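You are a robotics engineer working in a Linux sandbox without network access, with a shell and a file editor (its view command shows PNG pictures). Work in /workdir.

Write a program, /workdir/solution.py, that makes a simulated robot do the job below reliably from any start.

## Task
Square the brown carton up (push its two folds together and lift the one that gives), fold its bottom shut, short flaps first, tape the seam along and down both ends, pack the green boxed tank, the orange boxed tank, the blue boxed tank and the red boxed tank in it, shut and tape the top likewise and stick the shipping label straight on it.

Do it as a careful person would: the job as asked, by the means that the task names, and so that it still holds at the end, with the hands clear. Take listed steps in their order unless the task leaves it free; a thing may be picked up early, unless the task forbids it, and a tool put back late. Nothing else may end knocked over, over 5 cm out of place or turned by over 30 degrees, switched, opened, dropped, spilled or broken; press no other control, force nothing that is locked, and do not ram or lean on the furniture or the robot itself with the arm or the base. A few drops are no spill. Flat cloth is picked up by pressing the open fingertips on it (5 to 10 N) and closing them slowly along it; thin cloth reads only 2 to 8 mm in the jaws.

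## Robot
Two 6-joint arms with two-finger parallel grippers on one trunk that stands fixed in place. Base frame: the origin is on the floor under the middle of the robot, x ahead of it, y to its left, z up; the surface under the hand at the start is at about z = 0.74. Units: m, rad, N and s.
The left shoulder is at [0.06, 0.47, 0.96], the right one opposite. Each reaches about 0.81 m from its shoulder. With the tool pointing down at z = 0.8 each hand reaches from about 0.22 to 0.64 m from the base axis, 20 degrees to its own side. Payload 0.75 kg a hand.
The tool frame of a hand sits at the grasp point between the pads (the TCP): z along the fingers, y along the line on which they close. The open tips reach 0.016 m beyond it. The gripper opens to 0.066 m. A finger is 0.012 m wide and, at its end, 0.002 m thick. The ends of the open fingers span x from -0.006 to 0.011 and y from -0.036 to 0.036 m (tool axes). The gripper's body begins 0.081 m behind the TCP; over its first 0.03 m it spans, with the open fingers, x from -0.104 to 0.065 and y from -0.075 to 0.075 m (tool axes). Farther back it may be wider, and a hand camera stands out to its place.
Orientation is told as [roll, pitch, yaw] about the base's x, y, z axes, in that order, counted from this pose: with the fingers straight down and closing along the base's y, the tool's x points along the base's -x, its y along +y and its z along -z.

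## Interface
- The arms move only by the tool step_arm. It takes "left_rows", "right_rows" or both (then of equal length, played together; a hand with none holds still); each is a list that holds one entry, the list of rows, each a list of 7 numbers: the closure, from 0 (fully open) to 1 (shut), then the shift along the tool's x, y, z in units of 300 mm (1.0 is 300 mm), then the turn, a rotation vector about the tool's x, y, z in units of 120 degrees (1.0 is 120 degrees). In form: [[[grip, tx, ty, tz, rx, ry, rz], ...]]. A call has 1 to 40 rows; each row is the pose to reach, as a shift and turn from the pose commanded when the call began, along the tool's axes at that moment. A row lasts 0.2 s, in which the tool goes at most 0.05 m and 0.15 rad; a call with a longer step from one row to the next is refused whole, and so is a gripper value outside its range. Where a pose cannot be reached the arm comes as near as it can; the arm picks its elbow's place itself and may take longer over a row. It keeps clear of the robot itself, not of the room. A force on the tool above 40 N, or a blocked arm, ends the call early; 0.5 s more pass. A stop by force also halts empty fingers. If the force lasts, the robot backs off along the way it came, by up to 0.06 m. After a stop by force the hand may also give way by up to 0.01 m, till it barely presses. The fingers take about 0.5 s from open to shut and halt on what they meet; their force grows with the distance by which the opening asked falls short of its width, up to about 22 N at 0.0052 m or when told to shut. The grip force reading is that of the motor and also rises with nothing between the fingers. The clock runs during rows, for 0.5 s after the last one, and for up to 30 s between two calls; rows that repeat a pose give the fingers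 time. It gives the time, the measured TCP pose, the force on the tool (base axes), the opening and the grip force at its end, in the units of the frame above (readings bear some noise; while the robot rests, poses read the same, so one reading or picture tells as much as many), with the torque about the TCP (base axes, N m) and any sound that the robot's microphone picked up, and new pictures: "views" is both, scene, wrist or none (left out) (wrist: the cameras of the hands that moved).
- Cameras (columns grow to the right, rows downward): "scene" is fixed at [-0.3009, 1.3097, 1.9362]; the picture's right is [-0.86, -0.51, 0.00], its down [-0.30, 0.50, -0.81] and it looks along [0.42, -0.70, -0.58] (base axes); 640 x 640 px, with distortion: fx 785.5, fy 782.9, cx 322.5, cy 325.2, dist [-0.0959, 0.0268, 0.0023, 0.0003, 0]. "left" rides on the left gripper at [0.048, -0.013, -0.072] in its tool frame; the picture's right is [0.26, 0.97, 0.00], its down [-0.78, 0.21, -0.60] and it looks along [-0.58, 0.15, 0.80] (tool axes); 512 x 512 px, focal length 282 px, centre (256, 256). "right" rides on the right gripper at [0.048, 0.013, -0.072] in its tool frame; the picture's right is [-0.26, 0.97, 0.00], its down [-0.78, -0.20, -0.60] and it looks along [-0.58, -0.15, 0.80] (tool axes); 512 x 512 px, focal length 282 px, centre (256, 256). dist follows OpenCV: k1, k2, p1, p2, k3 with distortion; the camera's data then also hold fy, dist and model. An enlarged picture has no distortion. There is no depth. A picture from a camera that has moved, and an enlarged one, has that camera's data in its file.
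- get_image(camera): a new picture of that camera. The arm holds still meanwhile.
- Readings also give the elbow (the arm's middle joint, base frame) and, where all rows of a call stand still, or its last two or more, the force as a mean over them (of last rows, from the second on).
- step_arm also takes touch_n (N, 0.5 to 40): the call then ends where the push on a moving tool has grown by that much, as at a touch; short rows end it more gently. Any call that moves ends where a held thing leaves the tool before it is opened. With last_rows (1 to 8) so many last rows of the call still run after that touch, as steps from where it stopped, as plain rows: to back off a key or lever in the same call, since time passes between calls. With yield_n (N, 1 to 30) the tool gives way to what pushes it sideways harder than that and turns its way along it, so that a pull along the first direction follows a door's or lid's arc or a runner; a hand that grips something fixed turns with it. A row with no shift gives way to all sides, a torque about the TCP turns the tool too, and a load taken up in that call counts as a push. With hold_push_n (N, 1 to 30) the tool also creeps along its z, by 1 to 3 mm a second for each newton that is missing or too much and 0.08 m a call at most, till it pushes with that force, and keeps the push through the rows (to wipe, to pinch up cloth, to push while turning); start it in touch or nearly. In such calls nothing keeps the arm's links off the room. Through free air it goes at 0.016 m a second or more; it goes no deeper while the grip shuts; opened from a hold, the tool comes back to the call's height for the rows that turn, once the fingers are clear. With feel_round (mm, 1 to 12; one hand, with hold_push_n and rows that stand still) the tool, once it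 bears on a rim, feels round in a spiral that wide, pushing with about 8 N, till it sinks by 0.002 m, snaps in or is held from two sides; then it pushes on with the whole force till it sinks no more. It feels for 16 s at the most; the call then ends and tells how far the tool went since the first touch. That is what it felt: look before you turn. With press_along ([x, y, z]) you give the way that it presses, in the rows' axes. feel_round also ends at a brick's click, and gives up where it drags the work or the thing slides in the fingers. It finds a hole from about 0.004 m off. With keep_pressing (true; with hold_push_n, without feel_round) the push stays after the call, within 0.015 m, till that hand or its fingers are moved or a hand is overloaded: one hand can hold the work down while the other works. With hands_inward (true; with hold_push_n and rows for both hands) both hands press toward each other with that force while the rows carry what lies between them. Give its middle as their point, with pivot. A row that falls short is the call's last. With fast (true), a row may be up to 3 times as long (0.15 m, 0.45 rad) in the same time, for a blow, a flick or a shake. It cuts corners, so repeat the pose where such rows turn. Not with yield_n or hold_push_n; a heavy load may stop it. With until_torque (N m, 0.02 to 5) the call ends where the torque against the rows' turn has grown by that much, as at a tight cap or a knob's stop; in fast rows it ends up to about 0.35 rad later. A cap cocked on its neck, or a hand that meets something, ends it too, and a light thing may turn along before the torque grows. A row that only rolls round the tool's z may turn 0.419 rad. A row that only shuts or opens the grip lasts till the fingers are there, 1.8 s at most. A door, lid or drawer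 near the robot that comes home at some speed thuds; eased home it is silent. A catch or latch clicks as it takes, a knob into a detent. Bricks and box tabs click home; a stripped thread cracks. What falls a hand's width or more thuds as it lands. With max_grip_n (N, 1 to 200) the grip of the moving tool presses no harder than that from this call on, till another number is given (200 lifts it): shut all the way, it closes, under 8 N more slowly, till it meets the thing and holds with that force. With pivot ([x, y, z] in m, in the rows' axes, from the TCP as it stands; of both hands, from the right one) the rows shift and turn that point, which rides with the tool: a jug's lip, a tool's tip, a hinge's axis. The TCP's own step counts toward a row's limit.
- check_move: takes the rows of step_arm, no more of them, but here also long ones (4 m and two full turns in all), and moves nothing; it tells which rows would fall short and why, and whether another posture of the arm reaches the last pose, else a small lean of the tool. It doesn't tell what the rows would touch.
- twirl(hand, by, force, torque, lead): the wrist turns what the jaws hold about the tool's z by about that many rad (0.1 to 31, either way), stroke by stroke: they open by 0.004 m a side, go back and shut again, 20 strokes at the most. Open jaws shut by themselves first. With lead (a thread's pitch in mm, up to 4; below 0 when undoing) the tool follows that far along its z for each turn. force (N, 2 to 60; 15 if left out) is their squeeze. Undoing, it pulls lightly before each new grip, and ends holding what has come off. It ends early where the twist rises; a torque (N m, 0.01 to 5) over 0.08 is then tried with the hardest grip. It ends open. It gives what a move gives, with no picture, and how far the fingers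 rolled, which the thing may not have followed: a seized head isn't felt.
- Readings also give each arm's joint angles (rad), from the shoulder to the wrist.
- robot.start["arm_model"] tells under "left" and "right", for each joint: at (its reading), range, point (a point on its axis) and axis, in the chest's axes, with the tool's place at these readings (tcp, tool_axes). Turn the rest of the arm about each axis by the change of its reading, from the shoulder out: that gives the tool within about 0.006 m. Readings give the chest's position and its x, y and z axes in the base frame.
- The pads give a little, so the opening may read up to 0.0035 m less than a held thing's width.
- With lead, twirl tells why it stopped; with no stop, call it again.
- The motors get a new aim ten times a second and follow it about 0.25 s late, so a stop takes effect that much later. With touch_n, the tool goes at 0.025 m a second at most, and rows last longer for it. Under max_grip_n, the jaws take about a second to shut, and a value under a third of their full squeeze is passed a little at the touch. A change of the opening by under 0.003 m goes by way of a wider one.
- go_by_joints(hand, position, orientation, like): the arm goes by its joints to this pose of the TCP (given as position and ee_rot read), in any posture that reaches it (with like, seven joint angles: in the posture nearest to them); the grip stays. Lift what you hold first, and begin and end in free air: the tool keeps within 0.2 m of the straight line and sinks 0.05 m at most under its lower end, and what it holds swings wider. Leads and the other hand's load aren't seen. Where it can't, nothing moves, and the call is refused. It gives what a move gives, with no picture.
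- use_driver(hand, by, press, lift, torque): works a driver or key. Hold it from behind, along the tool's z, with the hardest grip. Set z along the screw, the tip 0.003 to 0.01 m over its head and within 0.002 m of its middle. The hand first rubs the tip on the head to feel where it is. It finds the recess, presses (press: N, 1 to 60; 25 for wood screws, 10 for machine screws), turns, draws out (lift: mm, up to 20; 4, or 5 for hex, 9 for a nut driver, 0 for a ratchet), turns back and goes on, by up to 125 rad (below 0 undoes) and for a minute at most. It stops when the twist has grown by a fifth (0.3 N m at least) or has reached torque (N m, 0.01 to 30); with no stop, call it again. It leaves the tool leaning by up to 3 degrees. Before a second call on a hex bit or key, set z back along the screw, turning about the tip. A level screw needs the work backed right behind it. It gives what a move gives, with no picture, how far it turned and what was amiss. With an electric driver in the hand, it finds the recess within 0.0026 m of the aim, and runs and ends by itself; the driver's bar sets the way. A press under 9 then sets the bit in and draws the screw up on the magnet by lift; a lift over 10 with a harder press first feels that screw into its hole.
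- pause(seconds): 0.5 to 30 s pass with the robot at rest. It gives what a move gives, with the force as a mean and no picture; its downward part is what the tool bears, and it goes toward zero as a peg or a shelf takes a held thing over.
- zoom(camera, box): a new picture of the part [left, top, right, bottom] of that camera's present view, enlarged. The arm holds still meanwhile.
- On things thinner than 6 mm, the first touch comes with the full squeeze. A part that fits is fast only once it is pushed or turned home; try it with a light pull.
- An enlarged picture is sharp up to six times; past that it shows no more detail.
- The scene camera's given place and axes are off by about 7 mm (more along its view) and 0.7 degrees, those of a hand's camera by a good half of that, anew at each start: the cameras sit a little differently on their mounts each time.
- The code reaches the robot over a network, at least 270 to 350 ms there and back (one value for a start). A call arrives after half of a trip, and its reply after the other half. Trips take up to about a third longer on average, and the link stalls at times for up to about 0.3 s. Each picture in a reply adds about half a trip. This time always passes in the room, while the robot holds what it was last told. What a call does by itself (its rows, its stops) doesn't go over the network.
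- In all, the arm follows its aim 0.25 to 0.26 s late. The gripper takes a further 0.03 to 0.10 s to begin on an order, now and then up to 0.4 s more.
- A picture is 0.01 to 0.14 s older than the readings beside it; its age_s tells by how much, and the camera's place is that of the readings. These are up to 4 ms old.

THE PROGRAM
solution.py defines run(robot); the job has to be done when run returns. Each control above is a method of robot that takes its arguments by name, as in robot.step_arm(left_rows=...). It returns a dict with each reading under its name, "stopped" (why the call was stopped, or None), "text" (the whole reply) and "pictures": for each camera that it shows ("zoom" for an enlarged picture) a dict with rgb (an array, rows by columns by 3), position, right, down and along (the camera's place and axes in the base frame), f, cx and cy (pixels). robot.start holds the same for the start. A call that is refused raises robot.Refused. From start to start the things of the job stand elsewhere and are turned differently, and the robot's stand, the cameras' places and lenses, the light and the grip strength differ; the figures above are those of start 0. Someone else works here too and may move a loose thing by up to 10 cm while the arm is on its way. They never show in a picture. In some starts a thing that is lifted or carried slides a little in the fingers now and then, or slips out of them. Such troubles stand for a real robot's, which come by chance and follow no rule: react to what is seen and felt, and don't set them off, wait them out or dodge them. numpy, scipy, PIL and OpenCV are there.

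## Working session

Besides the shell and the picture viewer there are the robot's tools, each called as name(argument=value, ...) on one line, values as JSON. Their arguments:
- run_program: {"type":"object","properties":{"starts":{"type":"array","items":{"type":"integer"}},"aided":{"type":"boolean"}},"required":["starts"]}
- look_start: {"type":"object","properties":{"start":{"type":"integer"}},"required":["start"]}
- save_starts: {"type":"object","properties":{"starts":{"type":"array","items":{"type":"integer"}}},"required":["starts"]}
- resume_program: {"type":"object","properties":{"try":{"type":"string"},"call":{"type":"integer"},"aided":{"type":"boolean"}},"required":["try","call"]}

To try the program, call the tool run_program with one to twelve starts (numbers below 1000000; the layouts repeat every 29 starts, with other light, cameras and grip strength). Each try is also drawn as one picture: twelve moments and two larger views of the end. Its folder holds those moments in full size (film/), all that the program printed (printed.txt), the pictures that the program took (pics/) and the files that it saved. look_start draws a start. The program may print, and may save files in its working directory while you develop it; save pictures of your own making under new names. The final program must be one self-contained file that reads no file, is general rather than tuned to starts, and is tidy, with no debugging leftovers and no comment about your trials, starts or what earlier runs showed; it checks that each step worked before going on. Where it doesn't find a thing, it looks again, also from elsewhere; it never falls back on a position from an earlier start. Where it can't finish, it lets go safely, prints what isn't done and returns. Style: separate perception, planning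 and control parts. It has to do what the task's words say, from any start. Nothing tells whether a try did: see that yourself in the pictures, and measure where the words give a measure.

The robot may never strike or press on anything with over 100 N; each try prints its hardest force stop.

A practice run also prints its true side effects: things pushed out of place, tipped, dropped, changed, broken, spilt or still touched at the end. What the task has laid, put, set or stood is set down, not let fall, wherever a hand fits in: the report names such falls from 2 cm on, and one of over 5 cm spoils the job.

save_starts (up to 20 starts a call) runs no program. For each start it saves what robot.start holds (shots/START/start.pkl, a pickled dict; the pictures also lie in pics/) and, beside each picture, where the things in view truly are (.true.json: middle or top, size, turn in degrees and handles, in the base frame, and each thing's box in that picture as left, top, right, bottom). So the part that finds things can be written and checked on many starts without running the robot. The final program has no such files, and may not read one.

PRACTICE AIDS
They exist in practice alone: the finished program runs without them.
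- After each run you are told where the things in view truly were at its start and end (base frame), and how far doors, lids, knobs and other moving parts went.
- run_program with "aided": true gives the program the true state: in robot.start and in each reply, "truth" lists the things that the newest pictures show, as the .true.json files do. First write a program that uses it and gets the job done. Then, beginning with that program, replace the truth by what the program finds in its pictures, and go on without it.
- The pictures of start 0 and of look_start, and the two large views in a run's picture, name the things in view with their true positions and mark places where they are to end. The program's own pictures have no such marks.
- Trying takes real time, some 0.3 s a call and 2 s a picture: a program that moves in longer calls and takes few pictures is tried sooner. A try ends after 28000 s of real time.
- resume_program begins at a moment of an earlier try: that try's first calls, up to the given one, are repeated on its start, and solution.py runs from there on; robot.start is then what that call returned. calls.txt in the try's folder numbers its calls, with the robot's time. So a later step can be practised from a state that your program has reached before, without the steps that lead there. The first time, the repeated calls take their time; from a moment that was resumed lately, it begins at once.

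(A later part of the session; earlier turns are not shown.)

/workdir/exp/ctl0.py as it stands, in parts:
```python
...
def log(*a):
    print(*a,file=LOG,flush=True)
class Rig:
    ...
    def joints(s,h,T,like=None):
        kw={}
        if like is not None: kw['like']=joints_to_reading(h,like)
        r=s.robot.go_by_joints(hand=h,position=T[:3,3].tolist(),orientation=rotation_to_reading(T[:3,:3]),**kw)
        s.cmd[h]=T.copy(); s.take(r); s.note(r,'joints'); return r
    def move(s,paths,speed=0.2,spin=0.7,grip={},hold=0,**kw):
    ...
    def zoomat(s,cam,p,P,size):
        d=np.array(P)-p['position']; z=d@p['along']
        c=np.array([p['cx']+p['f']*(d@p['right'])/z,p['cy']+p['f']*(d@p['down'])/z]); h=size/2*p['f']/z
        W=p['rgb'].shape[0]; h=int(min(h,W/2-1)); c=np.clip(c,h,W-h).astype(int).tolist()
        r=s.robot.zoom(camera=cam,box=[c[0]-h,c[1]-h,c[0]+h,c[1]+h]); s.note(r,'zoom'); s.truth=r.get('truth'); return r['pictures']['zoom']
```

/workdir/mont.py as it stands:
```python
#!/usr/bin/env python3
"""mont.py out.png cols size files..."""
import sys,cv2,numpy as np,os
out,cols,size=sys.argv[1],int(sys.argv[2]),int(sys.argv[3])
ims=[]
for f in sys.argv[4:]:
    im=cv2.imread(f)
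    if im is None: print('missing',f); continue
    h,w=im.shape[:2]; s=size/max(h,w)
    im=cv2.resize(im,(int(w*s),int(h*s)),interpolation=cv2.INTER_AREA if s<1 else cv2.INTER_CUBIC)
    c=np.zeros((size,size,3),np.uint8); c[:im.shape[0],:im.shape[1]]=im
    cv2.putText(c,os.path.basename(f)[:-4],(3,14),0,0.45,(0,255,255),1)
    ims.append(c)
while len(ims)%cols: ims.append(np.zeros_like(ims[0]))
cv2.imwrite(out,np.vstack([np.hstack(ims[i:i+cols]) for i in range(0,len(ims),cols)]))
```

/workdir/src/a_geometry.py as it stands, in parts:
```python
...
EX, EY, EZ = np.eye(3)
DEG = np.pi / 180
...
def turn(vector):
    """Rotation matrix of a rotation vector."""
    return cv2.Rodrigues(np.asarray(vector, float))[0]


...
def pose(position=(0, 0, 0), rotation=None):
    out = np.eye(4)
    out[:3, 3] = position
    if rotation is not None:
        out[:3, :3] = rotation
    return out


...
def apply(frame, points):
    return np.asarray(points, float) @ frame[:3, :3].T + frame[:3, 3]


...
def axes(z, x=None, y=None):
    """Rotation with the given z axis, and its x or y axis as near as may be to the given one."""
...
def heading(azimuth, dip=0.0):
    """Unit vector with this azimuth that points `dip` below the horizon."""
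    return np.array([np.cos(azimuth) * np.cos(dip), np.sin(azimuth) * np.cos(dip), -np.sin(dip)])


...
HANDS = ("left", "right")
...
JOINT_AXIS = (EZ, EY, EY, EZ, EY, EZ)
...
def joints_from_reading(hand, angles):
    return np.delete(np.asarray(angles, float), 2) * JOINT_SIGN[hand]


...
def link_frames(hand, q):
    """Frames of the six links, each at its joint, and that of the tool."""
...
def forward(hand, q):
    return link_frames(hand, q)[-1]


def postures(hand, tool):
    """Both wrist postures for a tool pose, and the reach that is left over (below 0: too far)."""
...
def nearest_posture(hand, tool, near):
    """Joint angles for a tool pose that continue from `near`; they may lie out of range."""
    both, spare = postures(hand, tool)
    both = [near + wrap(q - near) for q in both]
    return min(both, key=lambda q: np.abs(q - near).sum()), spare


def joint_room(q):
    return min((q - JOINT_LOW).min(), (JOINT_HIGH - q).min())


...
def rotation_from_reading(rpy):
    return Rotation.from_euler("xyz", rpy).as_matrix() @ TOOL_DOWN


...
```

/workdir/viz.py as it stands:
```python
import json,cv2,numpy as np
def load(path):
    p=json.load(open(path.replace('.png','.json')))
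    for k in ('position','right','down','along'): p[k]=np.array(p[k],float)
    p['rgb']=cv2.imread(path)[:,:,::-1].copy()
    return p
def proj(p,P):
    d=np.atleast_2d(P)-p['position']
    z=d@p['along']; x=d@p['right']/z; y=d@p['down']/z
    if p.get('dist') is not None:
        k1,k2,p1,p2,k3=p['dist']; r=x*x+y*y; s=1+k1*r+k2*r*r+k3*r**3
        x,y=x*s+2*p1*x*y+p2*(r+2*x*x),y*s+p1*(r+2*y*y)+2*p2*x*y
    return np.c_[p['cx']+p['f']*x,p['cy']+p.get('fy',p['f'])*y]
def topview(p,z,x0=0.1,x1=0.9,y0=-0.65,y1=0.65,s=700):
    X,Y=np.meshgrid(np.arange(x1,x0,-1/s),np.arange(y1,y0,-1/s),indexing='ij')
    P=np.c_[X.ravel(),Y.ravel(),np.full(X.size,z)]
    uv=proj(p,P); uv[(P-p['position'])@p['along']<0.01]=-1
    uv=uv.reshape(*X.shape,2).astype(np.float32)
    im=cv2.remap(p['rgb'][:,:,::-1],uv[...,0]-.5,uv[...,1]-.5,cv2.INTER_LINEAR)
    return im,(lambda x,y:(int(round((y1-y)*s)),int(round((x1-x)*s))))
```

run_program(starts=[0,7], aided=true)

```text
start 0: the program ran to its end; ended at 21 s after 15 calls; force stops 0; side effects: none; picture: runs/008_start0/film.png
truly, at the start (base frame, m): brown carton middle [0.44, 0.07, 0.742], turned -90.0 degrees; boxed tank middle [0.35, 0.275, 0.761], turned 3.0 degrees; brown carton inside top [0.395, 0.07, 0.823], turned -90.0 degrees; boxed tank middle [0.32, 0.394, 0.761], turned 75.0 degrees; boxed tank middle [0.482, 0.33, 0.761], turned 173.0 degrees; boxed tank middle [0.459, 0.461, 0.761], turned 29.0 degrees; shipping label middle [0.555, -0.45, 0.815], turned -90.0 degrees; brown carton back bottom flap middle [0.349, -0.09, 0.751], turned to 0.0 degrees (shut 90.0, open 0.0); brown carton front bottom flap middle [0.349, 0.07, 0.742], turned to 0.0 degrees (shut 90.0, open 0.0); brown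 carton left bottom flap middle [0.353, 0.115, 0.748], turned to 0.0 degrees (shut 90.0, open 0.0); brown carton back wall middle [0.44, -0.09, 0.751], turned to 178.0 degrees (shut 90.0, open 0.0); brown carton left wall middle [0.44, 0.115, 0.748], turned to 2.0 degrees (shut 90.0, open 0.0); brown carton back top flap middle [0.531, -0.09, 0.751], turned to 0.0 degrees (shut 90.0, open 0.0); brown carton front top flap middle [0.531, 0.07, 0.742], turned to 0.0 degrees (shut 90.0, open 0.0); brown carton left top flap middle [0.527, 0.115, 0.748], turned to 0.0 degrees (shut 90.0, open 0.0); spray mask middle [0.375, 0.62, 0.754], turned -89.0 degrees
truly, at the end (base frame, m): brown carton middle [0.44, 0.07, 0.742], turned -90.0 degrees; boxed tank middle [0.35, 0.275, 0.761], turned 3.0 degrees; brown carton inside top [0.395, 0.07, 0.823], turned -90.0 degrees; boxed tank middle [0.32, 0.394, 0.761], turned 75.0 degrees; boxed tank middle [0.482, 0.33, 0.761], turned 173.0 degrees; boxed tank middle [0.459, 0.461, 0.761], turned 29.0 degrees; shipping label middle [0.555, -0.45, 0.815], turned -90.0 degrees; brown carton left wall middle [0.44, 0.115, 0.748], turned to 2.0 degrees (shut 90.0, open 0.0); brown carton back wall middle [0.44, -0.09, 0.751], turned to 178.0 degrees (shut 90.0, open 0.0); brown carton front top flap middle [0.531, 0.07, 0.742], turned to 0.0 degrees (shut 90.0, open 0.0); brown carton front bottom flap middle [0.349, 0.07, 0.742], turned to 0.0 degrees (shut 90.0, open 0.0); brown carton left top flap middle [0.527, 0.115, 0.748], turned to 0.0 degrees (shut 90.0, open 0.0); brown carton left bottom flap middle [0.353, 0.115, 0.748], turned to 0.0 degrees (shut 90.0, open 0.0); brown carton back top flap middle [0.531, -0.09, 0.751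], turned to 0.0 degrees (shut 90.0, open 0.0); brown carton back bottom flap middle [0.349, -0.09, 0.751], turned to 0.0 degrees (shut 90.0, open 0.0); leaflet middle [0.684, 0.26, 0.873], turned -90.0 degrees
truly, parts that move: brown carton back bottom flap turns from 90 (shut) to 0 (open) degrees: 0 at the start, 0 to 0 on the way, 0 at the end; brown carton front bottom flap turns from 90 (shut) to 0 (open) degrees: 0 at the start, 0 to 0 on the way, 0 at the end; brown carton left bottom flap turns from 90 (shut) to 0 (open) degrees: 0 at the start, 0 to 0 on the way, 0 at the end; brown carton back wall turns from 90 (shut) to 0 (open) degrees: 178 at the start, 178 to 178 on the way, 178 at the end; brown carton left wall turns from 90 (shut) to 0 (open) degrees: 2 at the start, 2 to 2 on the way, 2 at the end; brown carton back top flap turns from 90 (shut) to 0 (open) degrees: 0 at the start, 0 to 0 on the way, 0 at the end; brown carton front top flap turns from 90 (shut) to 0 (open) degrees: 0 at the start, 0 to 0 on the way, 0 at the end; brown carton left top flap turns from 90 (shut) to 0 (open) degrees: 0 at the start, 0 to 0 on the way, 0 at the end

start 7: the program ran to its end; ended at 22 s after 15 calls; force stops 0; side effects: none; picture: runs/008_start7/film.png
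truly, at the start (base frame, m): brown carton middle [0.44, 0.07, 0.742], turned -90.0 degrees; boxed tank middle [0.35, 0.275, 0.761], turned 3.0 degrees; brown carton inside top [0.395, 0.07, 0.823], turned -90.0 degrees; boxed tank middle [0.305, 0.422, 0.761], turned 118.0 degrees; boxed tank middle [0.497, 0.275, 0.761], turned -3.0 degrees; boxed tank middle [0.497, 0.37, 0.761], turned 2.0 degrees; shipping label middle [0.555, -0.45, 0.815], turned -90.0 degrees; brown carton back bottom flap middle [0.349, -0.09, 0.751], turned to 0.0 degrees (shut 90.0, open 0.0); brown carton back wall middle [0.44, -0.09, 0.751], turned to 178.0 degrees (shut 90.0, open 0.0); brown carton front bottom flap middle [0.349, 0.07, 0.742], turned to 0.0 degrees (shut 90.0, open 0.0); brown carton left bottom flap middle [0.353, 0.115, 0.748], turned to 0.0 degrees (shut 90.0, open 0.0); brown carton left wall middle [0.44, 0.115, 0.748], turned to 2.0 degrees (shut 90.0, open 0.0); brown carton back top flap middle [0.531, -0.09, 0.751], turned to 0.0 degrees (shut 90.0, open 0.0); brown carton front top flap middle [0.531, 0.07, 0.742], turned to 0.0 degrees (shut 90.0, open 0.0); brown carton left top flap middle [0.527, 0.115, 0.748], turned to 0.0 degrees (shut 90.0, open 0.0); red tape gun middle [0.459, -0.316, 0.769], turned 2.0 degrees
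truly, at the end (base frame, m): brown carton middle [0.44, 0.07, 0.742], turned -90.0 degrees; boxed tank middle [0.35, 0.275, 0.761], turned 3.0 degrees; brown carton inside top [0.395, 0.07, 0.823], turned -90.0 degrees; boxed tank middle [0.305, 0.422, 0.761], turned 118.0 degrees; boxed tank middle [0.497, 0.275, 0.761], turned -3.0 degrees; boxed tank middle [0.497, 0.37, 0.761], turned 2.0 degrees; shipping label middle [0.555, -0.45, 0.815], turned -90.0 degrees; brown carton left wall middle [0.44, 0.115, 0.748], turned to 2.0 degrees (shut 90.0, open 0.0); brown carton back wall middle [0.44, -0.09, 0.751], turned to 178.0 degrees (shut 90.0, open 0.0); brown carton front top flap middle [0.531, 0.07, 0.742], turned to 0.0 degrees (shut 90.0, open 0.0); brown carton front bottom flap middle [0.349, 0.07, 0.742], turned to 0.0 degrees (shut 90.0, open 0.0); brown carton left top flap middle [0.527, 0.115, 0.748], turned to 0.0 degrees (shut 90.0, open 0.0); brown carton left bottom flap middle [0.353, 0.115, 0.748], turned to 0.0 degrees (shut 90.0, open 0.0); brown carton back top flap middle [0.531, -0.09, 0.751], turned to 0.0 degrees (shut 90.0, open 0.0); brown carton back bottom flap middle [0.349, -0.09, 0.751], turned to 0.0 degrees (shut 90.0, open 0.0); leaflet middle [0.684, 0.26, 0.873], turned -90.0 degrees
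truly, parts that move: brown carton back bottom flap turns from 90 (shut) to 0 (open) degrees: 0 at the start, 0 to 0 on the way, 0 at the end; brown carton back wall turns from 90 (shut) to 0 (open) degrees: 178 at the start, 178 to 178 on the way, 178 at the end; brown carton front bottom flap turns from 90 (shut) to 0 (open) degrees: 0 at the start, 0 to 0 on the way, 0 at the end; brown carton left bottom flap turns from 90 (shut) to 0 (open) degrees: 0 at the start, 0 to 0 on the way, 0 at the end; brown carton left wall turns from 90 (shut) to 0 (open) degrees: 2 at the start, 2 to 2 on the way, 2 at the end; brown carton back top flap turns from 90 (shut) to 0 (open) degrees: 0 at the start, 0 to 0 on the way, 0 at the end; brown carton front top flap turns from 90 (shut) to 0 (open) degrees: 0 at the start, 0 to 0 on the way, 0 at the end; brown carton left top flap turns from 90 (shut) to 0 (open) degrees: 0 at the start, 0 to 0 on the way, 0 at the end
```

```bash
cd /workdir; python3 - <<'E'
import pickle,numpy as np,time,glob
for d in glob.glob('runs/008*'):
    R=pickle.load(open(d+'/rec.pkl','rb'))
    print(d,time.ctime(R[0]['wall']),time.ctime(R[-1]['wall']))
E
./mont.py /tmp/m.png 4 450 runs/008_start7/pics/*zoom.png $(ls runs/008_start7/pics/*right.png | tail -2) $(ls runs/008_start0/pics/*right.png | tail -2)
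```

```text
runs/008_start7 Tue Dec 22 22:36:47 2026 Tue Dec 22 22:37:28 2026
runs/008_start0 Tue Dec 22 22:36:46 2026 Tue Dec 22 22:37:25 2026
```

View /tmp/m.png

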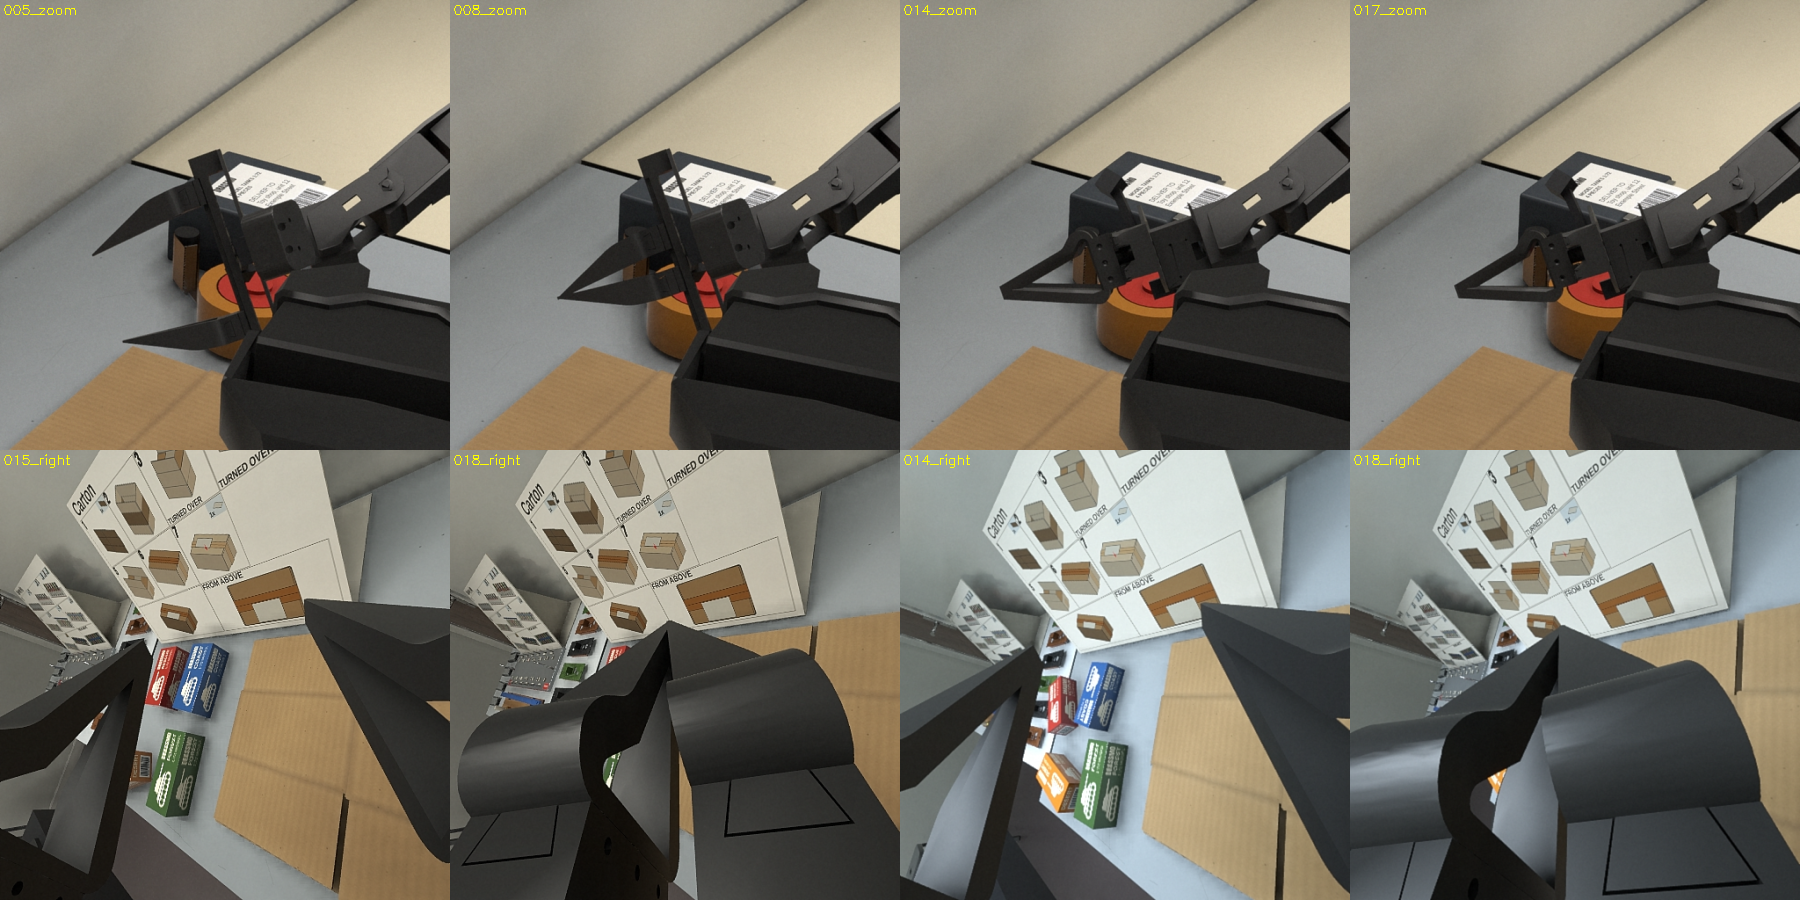

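```bash
cd /workdir; python3 - <<'E'
from viz import *
import pickle,glob
exec(open('src/a_geometry.py').read())
R=pickle.load(open('runs/008_start0/rec.pkl','rb'))
fs=sorted(glob.glob('runs/008_start0/pics/*zoom.png'))
ims=[]
for a,b in zip(R,R[1:]):
    if b['tag']!='zoom': continue
    p=load(fs[len(ims)]); T=pose(a['right_position'],rotation_from_reading(a['right_ee_rot']))
    T=forward('right',joints_from_reading('right',a['right_joint angles'])+[-0.013,-0.004,0.004,0.02,0.019,0.025])
    ax=1 if len(ims)<2 else 0
    s=2400
    Z,U=np.meshgrid(np.arange(0.04,-0.26,-1/s),np.arange(-0.13,0.1,1/s),indexing='ij')
    P=np.zeros((Z.size,3));P[:,2]=Z.ravel();P[:,ax]=U.ravel()
    uv=proj(p,apply(T,P)+[-0.0135,0.005,0]).reshape(*Z.shape,2).astype(np.float32)
    im=cv2.remap(p['rgb'][:,:,::-1],uv[...,0],uv[...,1],cv2.INTER_LINEAR)
    im=(255*(im/255.)**0.6).astype(np.uint8)
    for z in np.arange(0.04,-0.26,-0.02):
        for u in np.arange(-0.12,0.1,0.02):
            cv2.circle(im,(int((u+.13)*s),int((0.04-z)*s)),2 if abs(u)<1e-6 or abs(z)<1e-6 else 1,(0,0,255),-1)
    ims.append(im)
cv2.imwrite('/tmp/m.png',np.hstack([ims[0],ims[1],ims[3]]))
E
```

```text
(no output)
```

View /tmp/m.png

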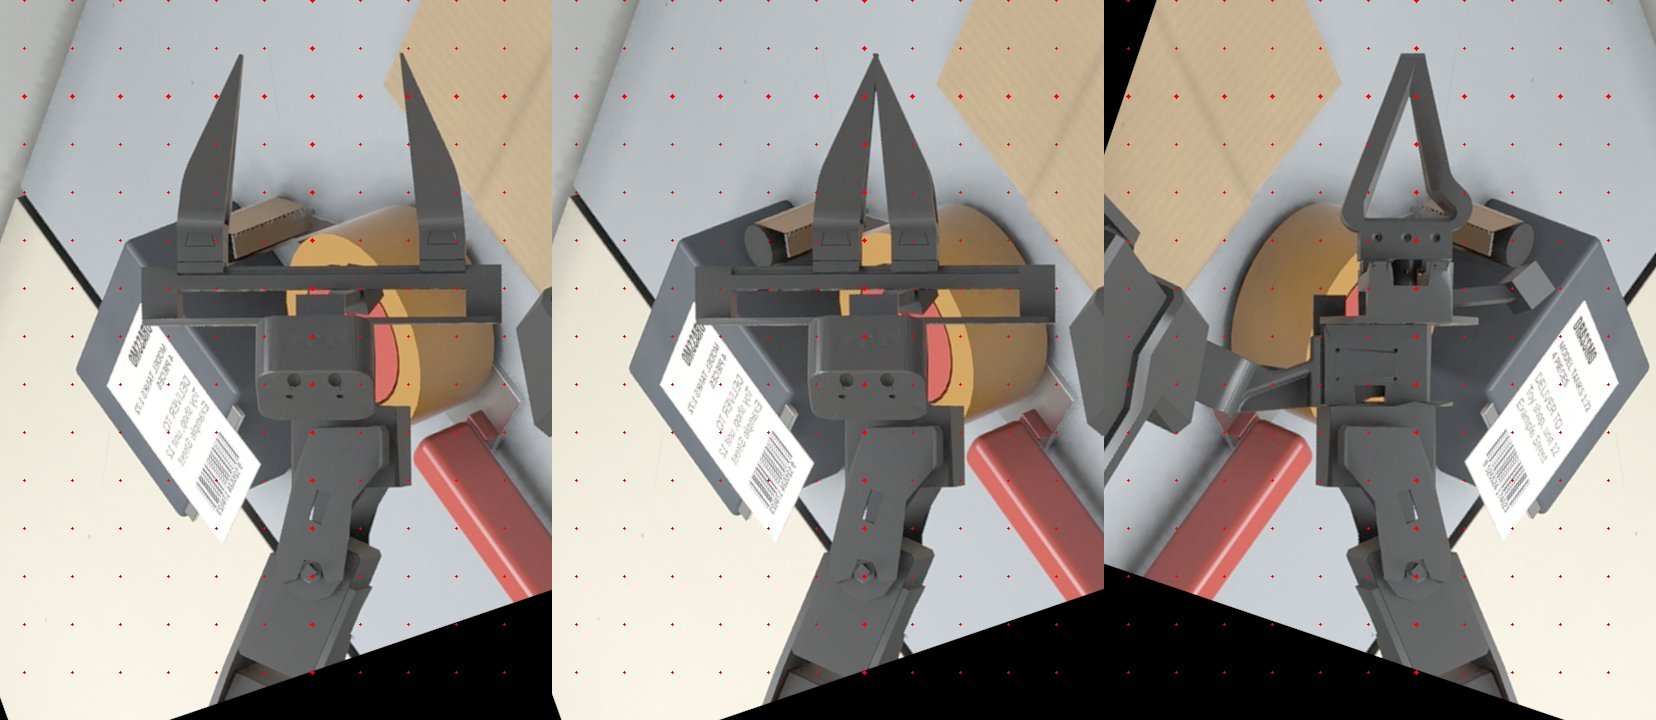

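```bash
cd /workdir; cat > exp/fitdyn.py <<'E'
import sys,pickle,glob
exec(open('/workdir/src/a_geometry.py').read())
np.set_printoptions(precision=4,suppress=True,linewidth=200)
def jac(h,q):
    F=link_frames(h,q); ax=np.array([F[j][:3,:3]@JOINT_AXIS[j] for j in range(6)]); P=np.array([F[j][:3,3] for j in range(6)])
    return np.vstack([np.cross(ax,F[-1][:3,3]-P).T,ax.T]),F,ax
rows=[]
for run in sys.argv[1:]:
  last={}
  for r in pickle.load(open(run+'/rec.pkl','rb')):
    if r['tag']!='move': continue
    for h in HANDS:
        if h in last and np.allclose(last[h],r['cmd'][h]): continue
        last[h]=r['cmd'][h]
        q=joints_from_reading(h,r[h+'_joint angles']); J,F,ax=jac(h,q)
        dq=q-nearest_posture(h,r['cmd'][h],q)[0]
        w=np.r_[r.get(h+'_mean force',r[h+'_ft_force']),r[h+'_wrist_torque']]
        feats=[(1,EZ),(1,EX),(2,EZ),(4,EZ),(5,EX)]
        G=np.array([[np.cross(F[l][:3,:3]@e,-EZ)@ax[j] if j<=l else 0 for l,e in feats] for j in range(6)])
        rows.append((dq,J.T@w,G))
dq=np.array([r[0] for r in rows]);tau=np.array([r[1] for r in rows]);G=np.array([r[2] for r in rows])
print('tau sd',tau.std(0),'max',np.abs(tau).max(0),'med',np.median(np.abs(tau),0))
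for j in range(6):
    A=np.c_[tau[:,j],G[:,j]]; x=np.linalg.lstsq(A,dq[:,j],rcond=1e-6)[0]
    print(j,'kp',(1/x[0]).round(1),'sag',x[1:],'res',(dq[:,j]-A@x).std().round(4),'sd',dq[:,j].std().round(4))
E
python3 exp/fitdyn.py runs/006_start0
```

```text
tau sd [0.267  0.6106 1.6288 0.1485 1.0471 0.0554] max [0.7398 1.7223 2.6992 0.451  2.1272 0.1012] med [0.1517 0.4378 1.5763 0.0917 0.9606 0.0494]
0 kp 305.8 sag [0. 0. 0. 0. 0.] res 0.0037 sd 0.0038
1 kp 133.1 sag [-0.0026  0.0077  0.0025  0.0186 -0.0024] res 0.0091 sd 0.0099
2 kp 242.2 sag [ 0.      0.      0.0082  0.0045 -0.001 ] res 0.0049 sd 0.0084
3 kp -495.2 sag [-0.      0.      0.      0.0146 -0.0009] res 0.004 sd 0.0054
4 kp 2929.8 sag [ 0.      0.      0.      0.0025 -0.0012] res 0.0038 sd 0.0039
5 kp 14.1 sag [0.     0.     0.     0.     0.0013] res 0.0051 sd 0.0064
```

```bash
cd /workdir; cat >> exp/ctl0.py <<'E'
OFF={'left':np.array([0.0185,-0.0135,0.009,-0.022,0.0215,0.013]),'right':np.array([-0.0135,-0.004,0.004,0.02,0.019,0.025])}
SAG=np.array([0,0.016,0.011,0,0.001,0])
def tipped(tip,R): return pose(np.asarray(tip)-R@[0.003,0,0.016],R)
def aim(az,dip,roll=0): return axes(heading(az*DEG,dip*DEG),x=heading(az*DEG,(dip+90)*DEG))@turn(EZ*roll*DEG)
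class Rig2(Rig):
    def __init__(s,robot,cmd=None):
        super().__init__(robot); s.bias={h:np.zeros(6) for h in HANDS}
        s.grip={h:float(np.clip(1-robot.start[h+'_width']/0.066,0,1)) if robot.start[h+'_grasp_force']<4 else 1.0 for h in HANDS}
        s.goal={h:s.true(h) for h in HANDS}
        if cmd is not None:
            s.cmd={h:np.array(cmd[h]) for h in HANDS}
            s.goal={h:forward(h,nearest_posture(h,s.cmd[h],s.q[h])[0]+OFF[h]+SAG) for h in HANDS}
    def true(s,h): return forward(h,s.q[h]+OFF[h])
    def tip(s,h): return apply(s.true(h),[0.003,0,0.016])
    def tocmd(s,h,T,q):
        q,sp=nearest_posture(h,T,q)
        if sp<0 or joint_room(q)<0: log('UNREACH',h,q,sp)
        return forward(h,q-OFF[h]-SAG+s.bias[h]),q
    def jump(s,h,T,flip=0):
        s.bias[h][:]=0
        C,q=s.tocmd(h,T,postures(h,T)[0][flip]); s.goal[h]=T; return s.joints(h,C,q)
    def go(s,paths,**kw):
        out={}
        for h,p in paths.items():
            p=[p] if isinstance(p,np.ndarray) else p; q=s.q[h]; out[h]=[]
            for T in p:
                C,q=s.tocmd(h,T,q); out[h].append(C)
            s.goal[h]=p[-1]
        r=s.move(out,**kw); s.say(list(paths)); return r
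    def settle(s,hs,n=2,gain=0.8):
        for i in range(n):
            for h in hs: s.bias[h]+=gain*(nearest_posture(h,s.goal[h],s.q[h])[0]-s.q[h]-OFF[h])
            s.go({h:s.goal[h] for h in hs})
    def say(s,hs):
        log(s.n,'t',s.r['time'],*[f"{h[0]} tip {np.round(s.tip(h)*1000).astype(int)} err {np.round((s.true(h)-s.goal[h])[:3,3]*1000,1)} F {s.r[h+'_ft_force']} w {s.r[h+'_width']}" for h in hs],s.r.get('sound',''))
    def state(s,r=None):
        T=(r or s.r).get('truth') or []
        log('    ',' | '.join(t['name'][13:].replace('bottom flap','b').replace('top flap','t')+' '+(str(t['now']) if 'now' in t else str([t.get('centre'),t.get('yaw'),t.get('tilt')])) for t in sorted(T,key=lambda t:t['name']) if t['name'].startswith('brown') and 'inside' not in t['name']))
    def shot(s,P=(0.44,0,0.82),size=0.55):
        s.zoomat('scene',SCENE,P,size); s.state(s.rec[-1])
SCENE={'position': np.array([-0.3009,  1.3097,  1.9362]), 'right': np.array([-0.8591, -0.5118,  0.    ]), 'down': np.array([-0.2992,  0.5022, -0.8113]), 'along': np.array([ 0.4152, -0.697 , -0.5846]), 'f': 785.5, 'cx': 322.5, 'cy': 325.2,'rgb':np.zeros((640,1))}
E
cat > exp/sq1.py <<'E'
def run(robot):
    g=Rig2(robot)
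    RL=aim(-90,60); RR=aim(90,72)
    L0=np.array([0.44,0.205,0.741]); R0=np.array([0.425,-0.224,0.741])
    g.go({'left':tipped(L0+[0,0,0.07],RL),'right':tipped(R0+[0,0.01,0.08],RR)},grip={'right':0.5},speed=0.25,spin=0.74)
    g.go({'left':tipped(L0+[0,0,0.02],RL),'right':tipped(R0+[0,0,0.02],RR)})
    g.settle(HANDS,3)
    g.go({'left':tipped(L0,RL),'right':tipped(R0,RR)})
    g.shot()
    for d in (0.01,0.015,0.02):
        g.go({'left':tipped(L0-[0,d,0],RL),'right':tipped(R0+[0,d,0],RR)}); g.state()
    def at(a):
        u=min(a/60,1); sh=-0.06*(1-np.cos(min(a,90)*DEG))
        rad=0.16-0.0*u
        return (tipped([0.44,0.185+sh+0.005*u,0.742],aim(-90,60-22*min(1,(a/80)**2))),
          tipped([0.425,-0.055+sh-rad*np.cos(a*DEG)+0.010*(1-u),0.74+rad*np.sin(a*DEG)-0.012*u],aim(90,72-35*u)))
    for A in ((5,10),(20,30),(40,50,60),(70,80,90)):
        g.go({'left':[at(a)[0] for a in A],'right':[at(a)[1] for a in A]},speed=0.06); g.state()
        if A[-1] in(30,90): g.shot()
    g.go({'right':[at(a)[1] for a in (80,70,60,50,40)]},speed=0.1); g.state()
    g.shot()
    for i in range(2):
        g.state(robot.pause(seconds=2))
E
cat > mk.sh <<'E'
#!/bin/bash
# mk.sh exp [run call]
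cd /workdir
cat src/a_geometry.py exp/ctl0.py > solution.py
if [ -n "$2" ]; then python3 - $2 $3 >> solution.py <<'P'
import sys,pickle
R=pickle.load(open(sys.argv[1]+'/rec.pkl','rb'))
print('CMD=',{h:v.tolist() for h,v in R[int(sys.argv[2])-1]['cmd'].items()})
P
fi
cat exp/$1.py >> solution.py
E
chmod +x mk.sh; ./mk.sh sq1
```

```text
(no output)
```

run_program(starts=[0], aided=true)

```text
start 0: the program ran to its end; ended at 29 s after 20 calls; force stops 2, the hardest at 50 N; side effects: order carton left is still touched; order carton right is still touched; picture: runs/009_start0/film.png
truly, at the start (base frame, m): brown carton middle [0.44, 0.07, 0.742], turned -90.0 degrees; boxed tank middle [0.35, 0.275, 0.761], turned 3.0 degrees; brown carton inside top [0.395, 0.07, 0.823], turned -90.0 degrees; boxed tank middle [0.32, 0.394, 0.761], turned 75.0 degrees; boxed tank middle [0.482, 0.33, 0.761], turned 173.0 degrees; boxed tank middle [0.459, 0.461, 0.761], turned 29.0 degrees; shipping label middle [0.555, -0.45, 0.815], turned -90.0 degrees; brown carton back bottom flap middle [0.349, -0.09, 0.751], turned to 0.0 degrees (shut 90.0, open 0.0); brown carton front bottom flap middle [0.349, 0.07, 0.742], turned to 0.0 degrees (shut 90.0, open 0.0); brown carton left bottom flap middle [0.353, 0.115, 0.748], turned to 0.0 degrees (shut 90.0, open 0.0); brown carton back wall middle [0.44, -0.09, 0.751], turned to 178.0 degrees (shut 90.0, open 0.0); brown carton left wall middle [0.44, 0.115, 0.748], turned to 2.0 degrees (shut 90.0, open 0.0); brown carton back top flap middle [0.531, -0.09, 0.751], turned to 0.0 degrees (shut 90.0, open 0.0); brown carton front top flap middle [0.531, 0.07, 0.742], turned to 0.0 degrees (shut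 90.0, open 0.0); brown carton left top flap middle [0.527, 0.115, 0.748], turned to 0.0 degrees (shut 90.0, open 0.0); spray mask middle [0.375, 0.62, 0.754], turned -89.0 degrees
truly, at the end (base frame, m): brown carton middle [0.463, 0.074, 0.771], turned -93.0 degrees; boxed tank middle [0.351, 0.285, 0.761], turned 12.0 degrees; brown carton inside top [0.419, 0.096, 0.851], turned -93.0 degrees; boxed tank middle [0.32, 0.394, 0.761], turned 75.0 degrees; boxed tank middle [0.486, 0.341, 0.761], turned 167.0 degrees; boxed tank middle [0.459, 0.461, 0.761], turned 29.0 degrees; shipping label middle [0.555, -0.45, 0.815], turned -90.0 degrees; brown carton right wall middle [0.451, -0.124, 0.823], turned to 2.0 degrees (shut 90.0, open 0.0); brown carton left wall middle [0.465, 0.12, 0.767], turned to 2.0 degrees (shut 90.0, open 0.0); brown carton right bottom flap middle [0.364, -0.119, 0.823], turned to -0.0 degrees (shut 90.0, open 0.0); brown carton left bottom flap middle [0.378, 0.125, 0.767], turned to 0.0 degrees (shut 90.0, open 0.0); brown carton left top flap middle [0.553, 0.115, 0.767], turned to 0.0 degrees (shut 90.0, open 0.0); brown carton back wall middle [0.454, -0.078, 0.819], turned to 178.0 degrees (shut 90.0, open 0.0); brown carton right top flap middle [0.539, -0.129, 0.823], turned to 0.0 degrees (shut 90.0, open 0.0); red tape gun middle [0.461, -0.319, 0.769], turned 0.0 degrees; brown carton back bottom flap middle [0.363, -0.073, 0.819], turned to 0.0 degrees (shut 90.0, open 0.0)
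truly, parts that move: brown carton back bottom flap turns from 90 (shut) to 0 (open) degrees: 0 at the start, 0 to 0 on the way, 0 at the end; brown carton front bottom flap turns from 90 (shut) to 0 (open) degrees: 0 at the start, 0 to 0.1 on the way, 0.1 at the end; brown carton left bottom flap turns from 90 (shut) to 0 (open) degrees: 0 at the start, 0 to 0 on the way, 0 at the end; brown carton back wall turns from 90 (shut) to 0 (open) degrees: 178 at the start, 178 to 178 on the way, 178 at the end; brown carton left wall turns from 90 (shut) to 0 (open) degrees: 2 at the start, 2 to 2.1 on the way, 2 at the end; brown carton back top flap turns from 90 (shut) to 0 (open) degrees: 0 at the start, 0 to 0 on the way, 0 at the end; brown carton front top flap turns from 90 (shut) to 0 (open) degrees: 0 at the start, 0 to 0.2 on the way, 0.1 at the end; brown carton left top flap turns from 90 (shut) to 0 (open) degrees: 0 at the start, 0 to 0 on the way, 0 at the end
```

```bash
cd /workdir; D=$(ls -d runs/* | tail -1); cat $D/log.txt | cut -c1-250; ./mont.py /tmp/m.png 4 450 $D/pics/*zoom.png
```

```text
1 t 3.3 l tip [442 202 820] err [ 1.2 -2.4  8.8] F [-5.4, 2.1, 1.9] w 0.0659 r tip [ 431 -209  838] err [ 5.   4.6 16.9] F [1.5, 0.3, 2.4] w 0.033 
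2 t 4.5 l tip [448 201 774] err [ 7.3 -3.6 12.8] F [0.1, -0.1, 1.7] w 0.0659 r tip [ 433 -214  777] err [ 7.8  9.5 16.2] F [2.2, 1.5, 2.7] w 0.033 
3 t 5.6 l tip [444 203 765] err [ 3.9 -1.8  3.8] F [0.1, -0.4, 1.7] w 0.0659 r tip [ 426 -221  764] err [0.5 2.3 2.9] F [1.8, 1.2, 1.2] w 0.033 
4 t 6.6 l tip [441 206 761] err [0.6 0.6 0.3] F [1.0, 0.0, 1.6] w 0.0659 r tip [ 425 -224  761] err [-0.2 -0.4 -0.4] F [-0.2, 0.6, 2.5] w 0.033 
5 t 7.6 l tip [437 205 759] err [-2.4  0.  -2.2] F [-2.3, 0.6, 2.7] w 0.0659 r tip [ 424 -225  761] err [-0.6 -0.6 -0.1] F [-0.4, -0.2, 2.1] w 0.033 
6 t 8.6 l tip [437 205 747] err [-2.4 -0.3  5.6] F [-9.1, 7.3, 16.8] w 0.064 r tip [ 424 -222  744] err [-1.   2.   3.1] F [-4.6, 0.9, 9.6] w 0.033 
      [[0.44, 0.071, 0.742], -90.0, 0] | back b 0.0 | back t 0.0 | back wall 178.0 | front b 0.0 | front t 0.0 | left b 0.0 | left t 0.0 | left wall 2.0
8 t 10.1 l tip [439 204 747] err [-0.8  9.2  5.5] F [-15.4, 12.5, 21.2] w 0.0632 r tip [ 425 -221  742] err [ 0.2 -6.5  1.5] F [-6.8, -5.2, 10.6] w 0.0322 
      [[0.44, 0.071, 0.742], -90.0, 0] | back b 0.0 | back t 0.0 | back wall 178.0 | front b 0.0 | front t 0.0 | left b 0.0 | left t 0.0 | left wall 2.0
9 t 11.1 l tip [441 203 746] err [ 1.6 13.5  5.4] F [-15.3, 14.9, 22.9] w 0.0629 r tip [ 426 -220  742] err [  1.4 -11.4   1.2] F [-11.2, -10.2, 15.2] w 0.0318 
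      [[0.442, 0.071, 0.742], -91.0, 0] | back b 0.0 | back t 0.0 | back wall 178.0 | front b 0.0 | front t 0.2 | left b 0.0 | left t 0.0 | left wall 2.0
10 t 12.1 l tip [443 203 746] err [ 3.4 17.9  5.5] F [-17.0, 18.1, 24.7] w 0.0629 r tip [ 428 -220  743] err [  3.1 -16.3   1.6] F [-10.8, -11.5, 14.7] w 0.0317 
      [[0.443, 0.071, 0.742], -91.0, 0] | back b 0.0 | back t 0.0 | back wall 178.0 | front b 0.0 | front t 0.2 | left b 0.0 | left t 0.0 | left wall 2.0
11 t 13.5 l tip [447 202 747] err [ 6.7 17.   5. ] F [-9.5, 15.4, 20.4] w 0.0659 r tip [ 427 -221  752] err [  2.7 -15.5 -13.8] F [4.9, -3.3, -3.5] w 0.0326 
      [[0.445, 0.07, 0.745], -91.0, 1] | back b 0.0 | back t 0.0 | back wall 178.0 | front b 0.1 | front t 0.2 | left b 0.0 | left t 0.0 | left wall 2.1
12 t 15.2 l tip [451 197 748] err [11.1 17.6  5.6] F [-2.0, 12.7, 15.9] w 0.0659 r tip [ 432 -219  801] err [  7.4 -21.9 -13.1] F [5.3, -9.2, -2.1] w 0.033 
      [[0.449, 0.066, 0.76], -91.0, 9] | back b 0.0 | back t 0.0 | back wall 178.0 | front b 0.1 | front t 0.2 | left b 0.0 | left t 0.0 | left wall 2.1
      [[0.45, 0.066, 0.76], -91.0, 9] | back b 0.0 | back t 0.0 | back wall 178.0 | front b 0.1 | front t 0.2 | left b 0.0 | left t 0.0 | left wall 2.1
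STOPPED time: 17.9
left_position: [0.4537, 0.2004, 0.7538]
left_ee_rot: [0.017, -0.691, -1.567]
left_ft_force: [-2.9, 1.6, 3.5]
left_wrist_torque: [-0.02, -0.23, 0.03]
left_width: 0.0658
left_grasp_force: 0.0
left_joint angles: [0.351, 0.702, 0.0, 1.813, 1.155, 0.702, -2.161]
left_elbow: [0.2849, 0.388, 1.151]
right_position: [0.4462, -0.2169, 0.8608]
right_ee_rot: [-0.049, -0.842, 1.574]
right_ft_force: [-1.2, 0.0, -0.3]
right_wrist_torque: [0.03, -0.01, 0.04]
right_width: 0.033
right_grasp_force: 0.0
right_joint angles: [0.271, 0.433, 0.0, 1.929, 1.173, 0.869, -2.131]
right_elbow: [0.233, -0.4219, 1.2071]
left joints allow a turn about the tool's z of: [0.873, -5.236]
right joints allow a turn about the tool's z of: [5.061, -0.873]
chest position: [-0.0002, 0.0, 0.96]
chest axes: [[1.0, 0.0, 0.0001], [0.0, 1.0, 0.0001], [-0.0001, -0.0001, 1.0]]
stops so far: 1, the hardest at 44 N
stopped in row 6 (left hand): the force on the tool passed its limit at 44 N (the readings are from after the stop); the commanded pose is now the measured one
14 t 17.9 l tip [456 196 747] err [15.9 35.6  5. ] F [-2.9, 1.6, 3.5] w 0.0658 r tip [ 447 -209  852] err [ 21.7 -43.3 -13.7] F [-1.2, 0.0, -0.3] w 0.033 
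      [[0.458, 0.068, 0.776], -89.0, 16] | back b 0.0 | back t 0.0 | back wall 178.0 | front b 0.1 | front t 0.2 | left b 0.0 | left t 0.0 | left wall 2.0
STOPPED time: 20.1
left_position: [0.4577, 0.2001, 0.7529]
left_ee_rot: [0.016, -0.771, -1.548]
left_ft_force: [-1.5, 0.4, 3.1]
left_wrist_torque: [-0.11, -0.05, -0.04]
left_width: 0.0659
left_grasp_force: 0.0
left_joint angles: [0.323, 0.728, 0.0, 1.817, 1.279, 0.745, -2.276]
left_elbow: [0.2919, 0.3929, 1.1441]
right_position: [0.4545, -0.2155, 0.8713]
right_ee_rot: [-0.047, -0.852, 1.529]
right_ft_force: [0.2, -0.5, 1.4]
right_wrist_torque: [-0.02, -0.04, -0.1]
right_width: 0.033
right_grasp_force: 0.1
right_joint angles: [0.271, 0.417, 0.0, 1.916, 1.183, 0.857, -2.087]
right_elbow: [0.2301, -0.423, 1.2099]
left joints allow a turn about the tool's z of: [0.698, -5.236]
right joints allow a turn about the tool's z of: [5.061, -0.873]
chest position: [-0.0002, 0.0, 0.96]
chest axes: [[1.0, 0.0, 0.0001], [0.0, 1.0, 0.0001], [-0.0001, -0.0001, 1.0]]
stops so far: 2, the hardest at 50 N
stopped in row 7 (left hand): the force on the tool passed its limit at 50 N (the readings are from after the stop); the commanded pose is now the measured one
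15 t 20.1 l tip [461 195 747] err [20.8 63.3  6.5] F [-1.5, 0.4, 3.1] w 0.0659 r tip [ 456 -208  863] err [ 30.2 -91.9 -24.5] F [0.2, -0.5, 1.4] w 0.033 
      [[0.464, 0.068, 0.78], -89.0, 18] | back b 0.0 | back t 0.0 | back wall 178.0 | front b 0.1 | front t 0.2 | left b 0.0 | left t 0.0 | left wall 2.0
      [[0.464, 0.068, 0.779], -89.0, 18] | back b 0.0 | back t 0.0 | back wall 178.0 | front b 0.1 | front t 0.2 | left b 0.0 | left t 0.0 | left wall 2.0
17 t 22.9 r tip [ 430 -200  830] err [  4.9 -12.   -5.1] F [-0.5, -3.7, 1.1] w 0.0331 
      [[0.463, 0.075, 0.772], -93.0, 14] | back b 0.0 | back t 0.0 | back wall 178.0 | front b 0.1 | front t 0.1 | left b 0.0 | left t 0.0 | left wall 2.0
      [[0.463, 0.075, 0.772], -93.0, 14] | back b 0.0 | back t 0.0 | back wall 178.0 | front b 0.1 | front t 0.1 | left b 0.0 | left t 0.0 | left wall 2.0
      [[0.463, 0.075, 0.772], -93.0, 14] | back b 0.0 | back t 0.0 | back wall 178.0 | front b 0.1 | front t 0.1 | left b 0.0 | left t 0.0 | left wall 2.0
      [[0.463, 0.074, 0.771], -93.0, 14] | back b 0.0 | back t 0.0 | back wall 178.0 | front b 0.1 | front t 0.1 | left b 0.0 | left t 0.0 | left wall 2.0
```

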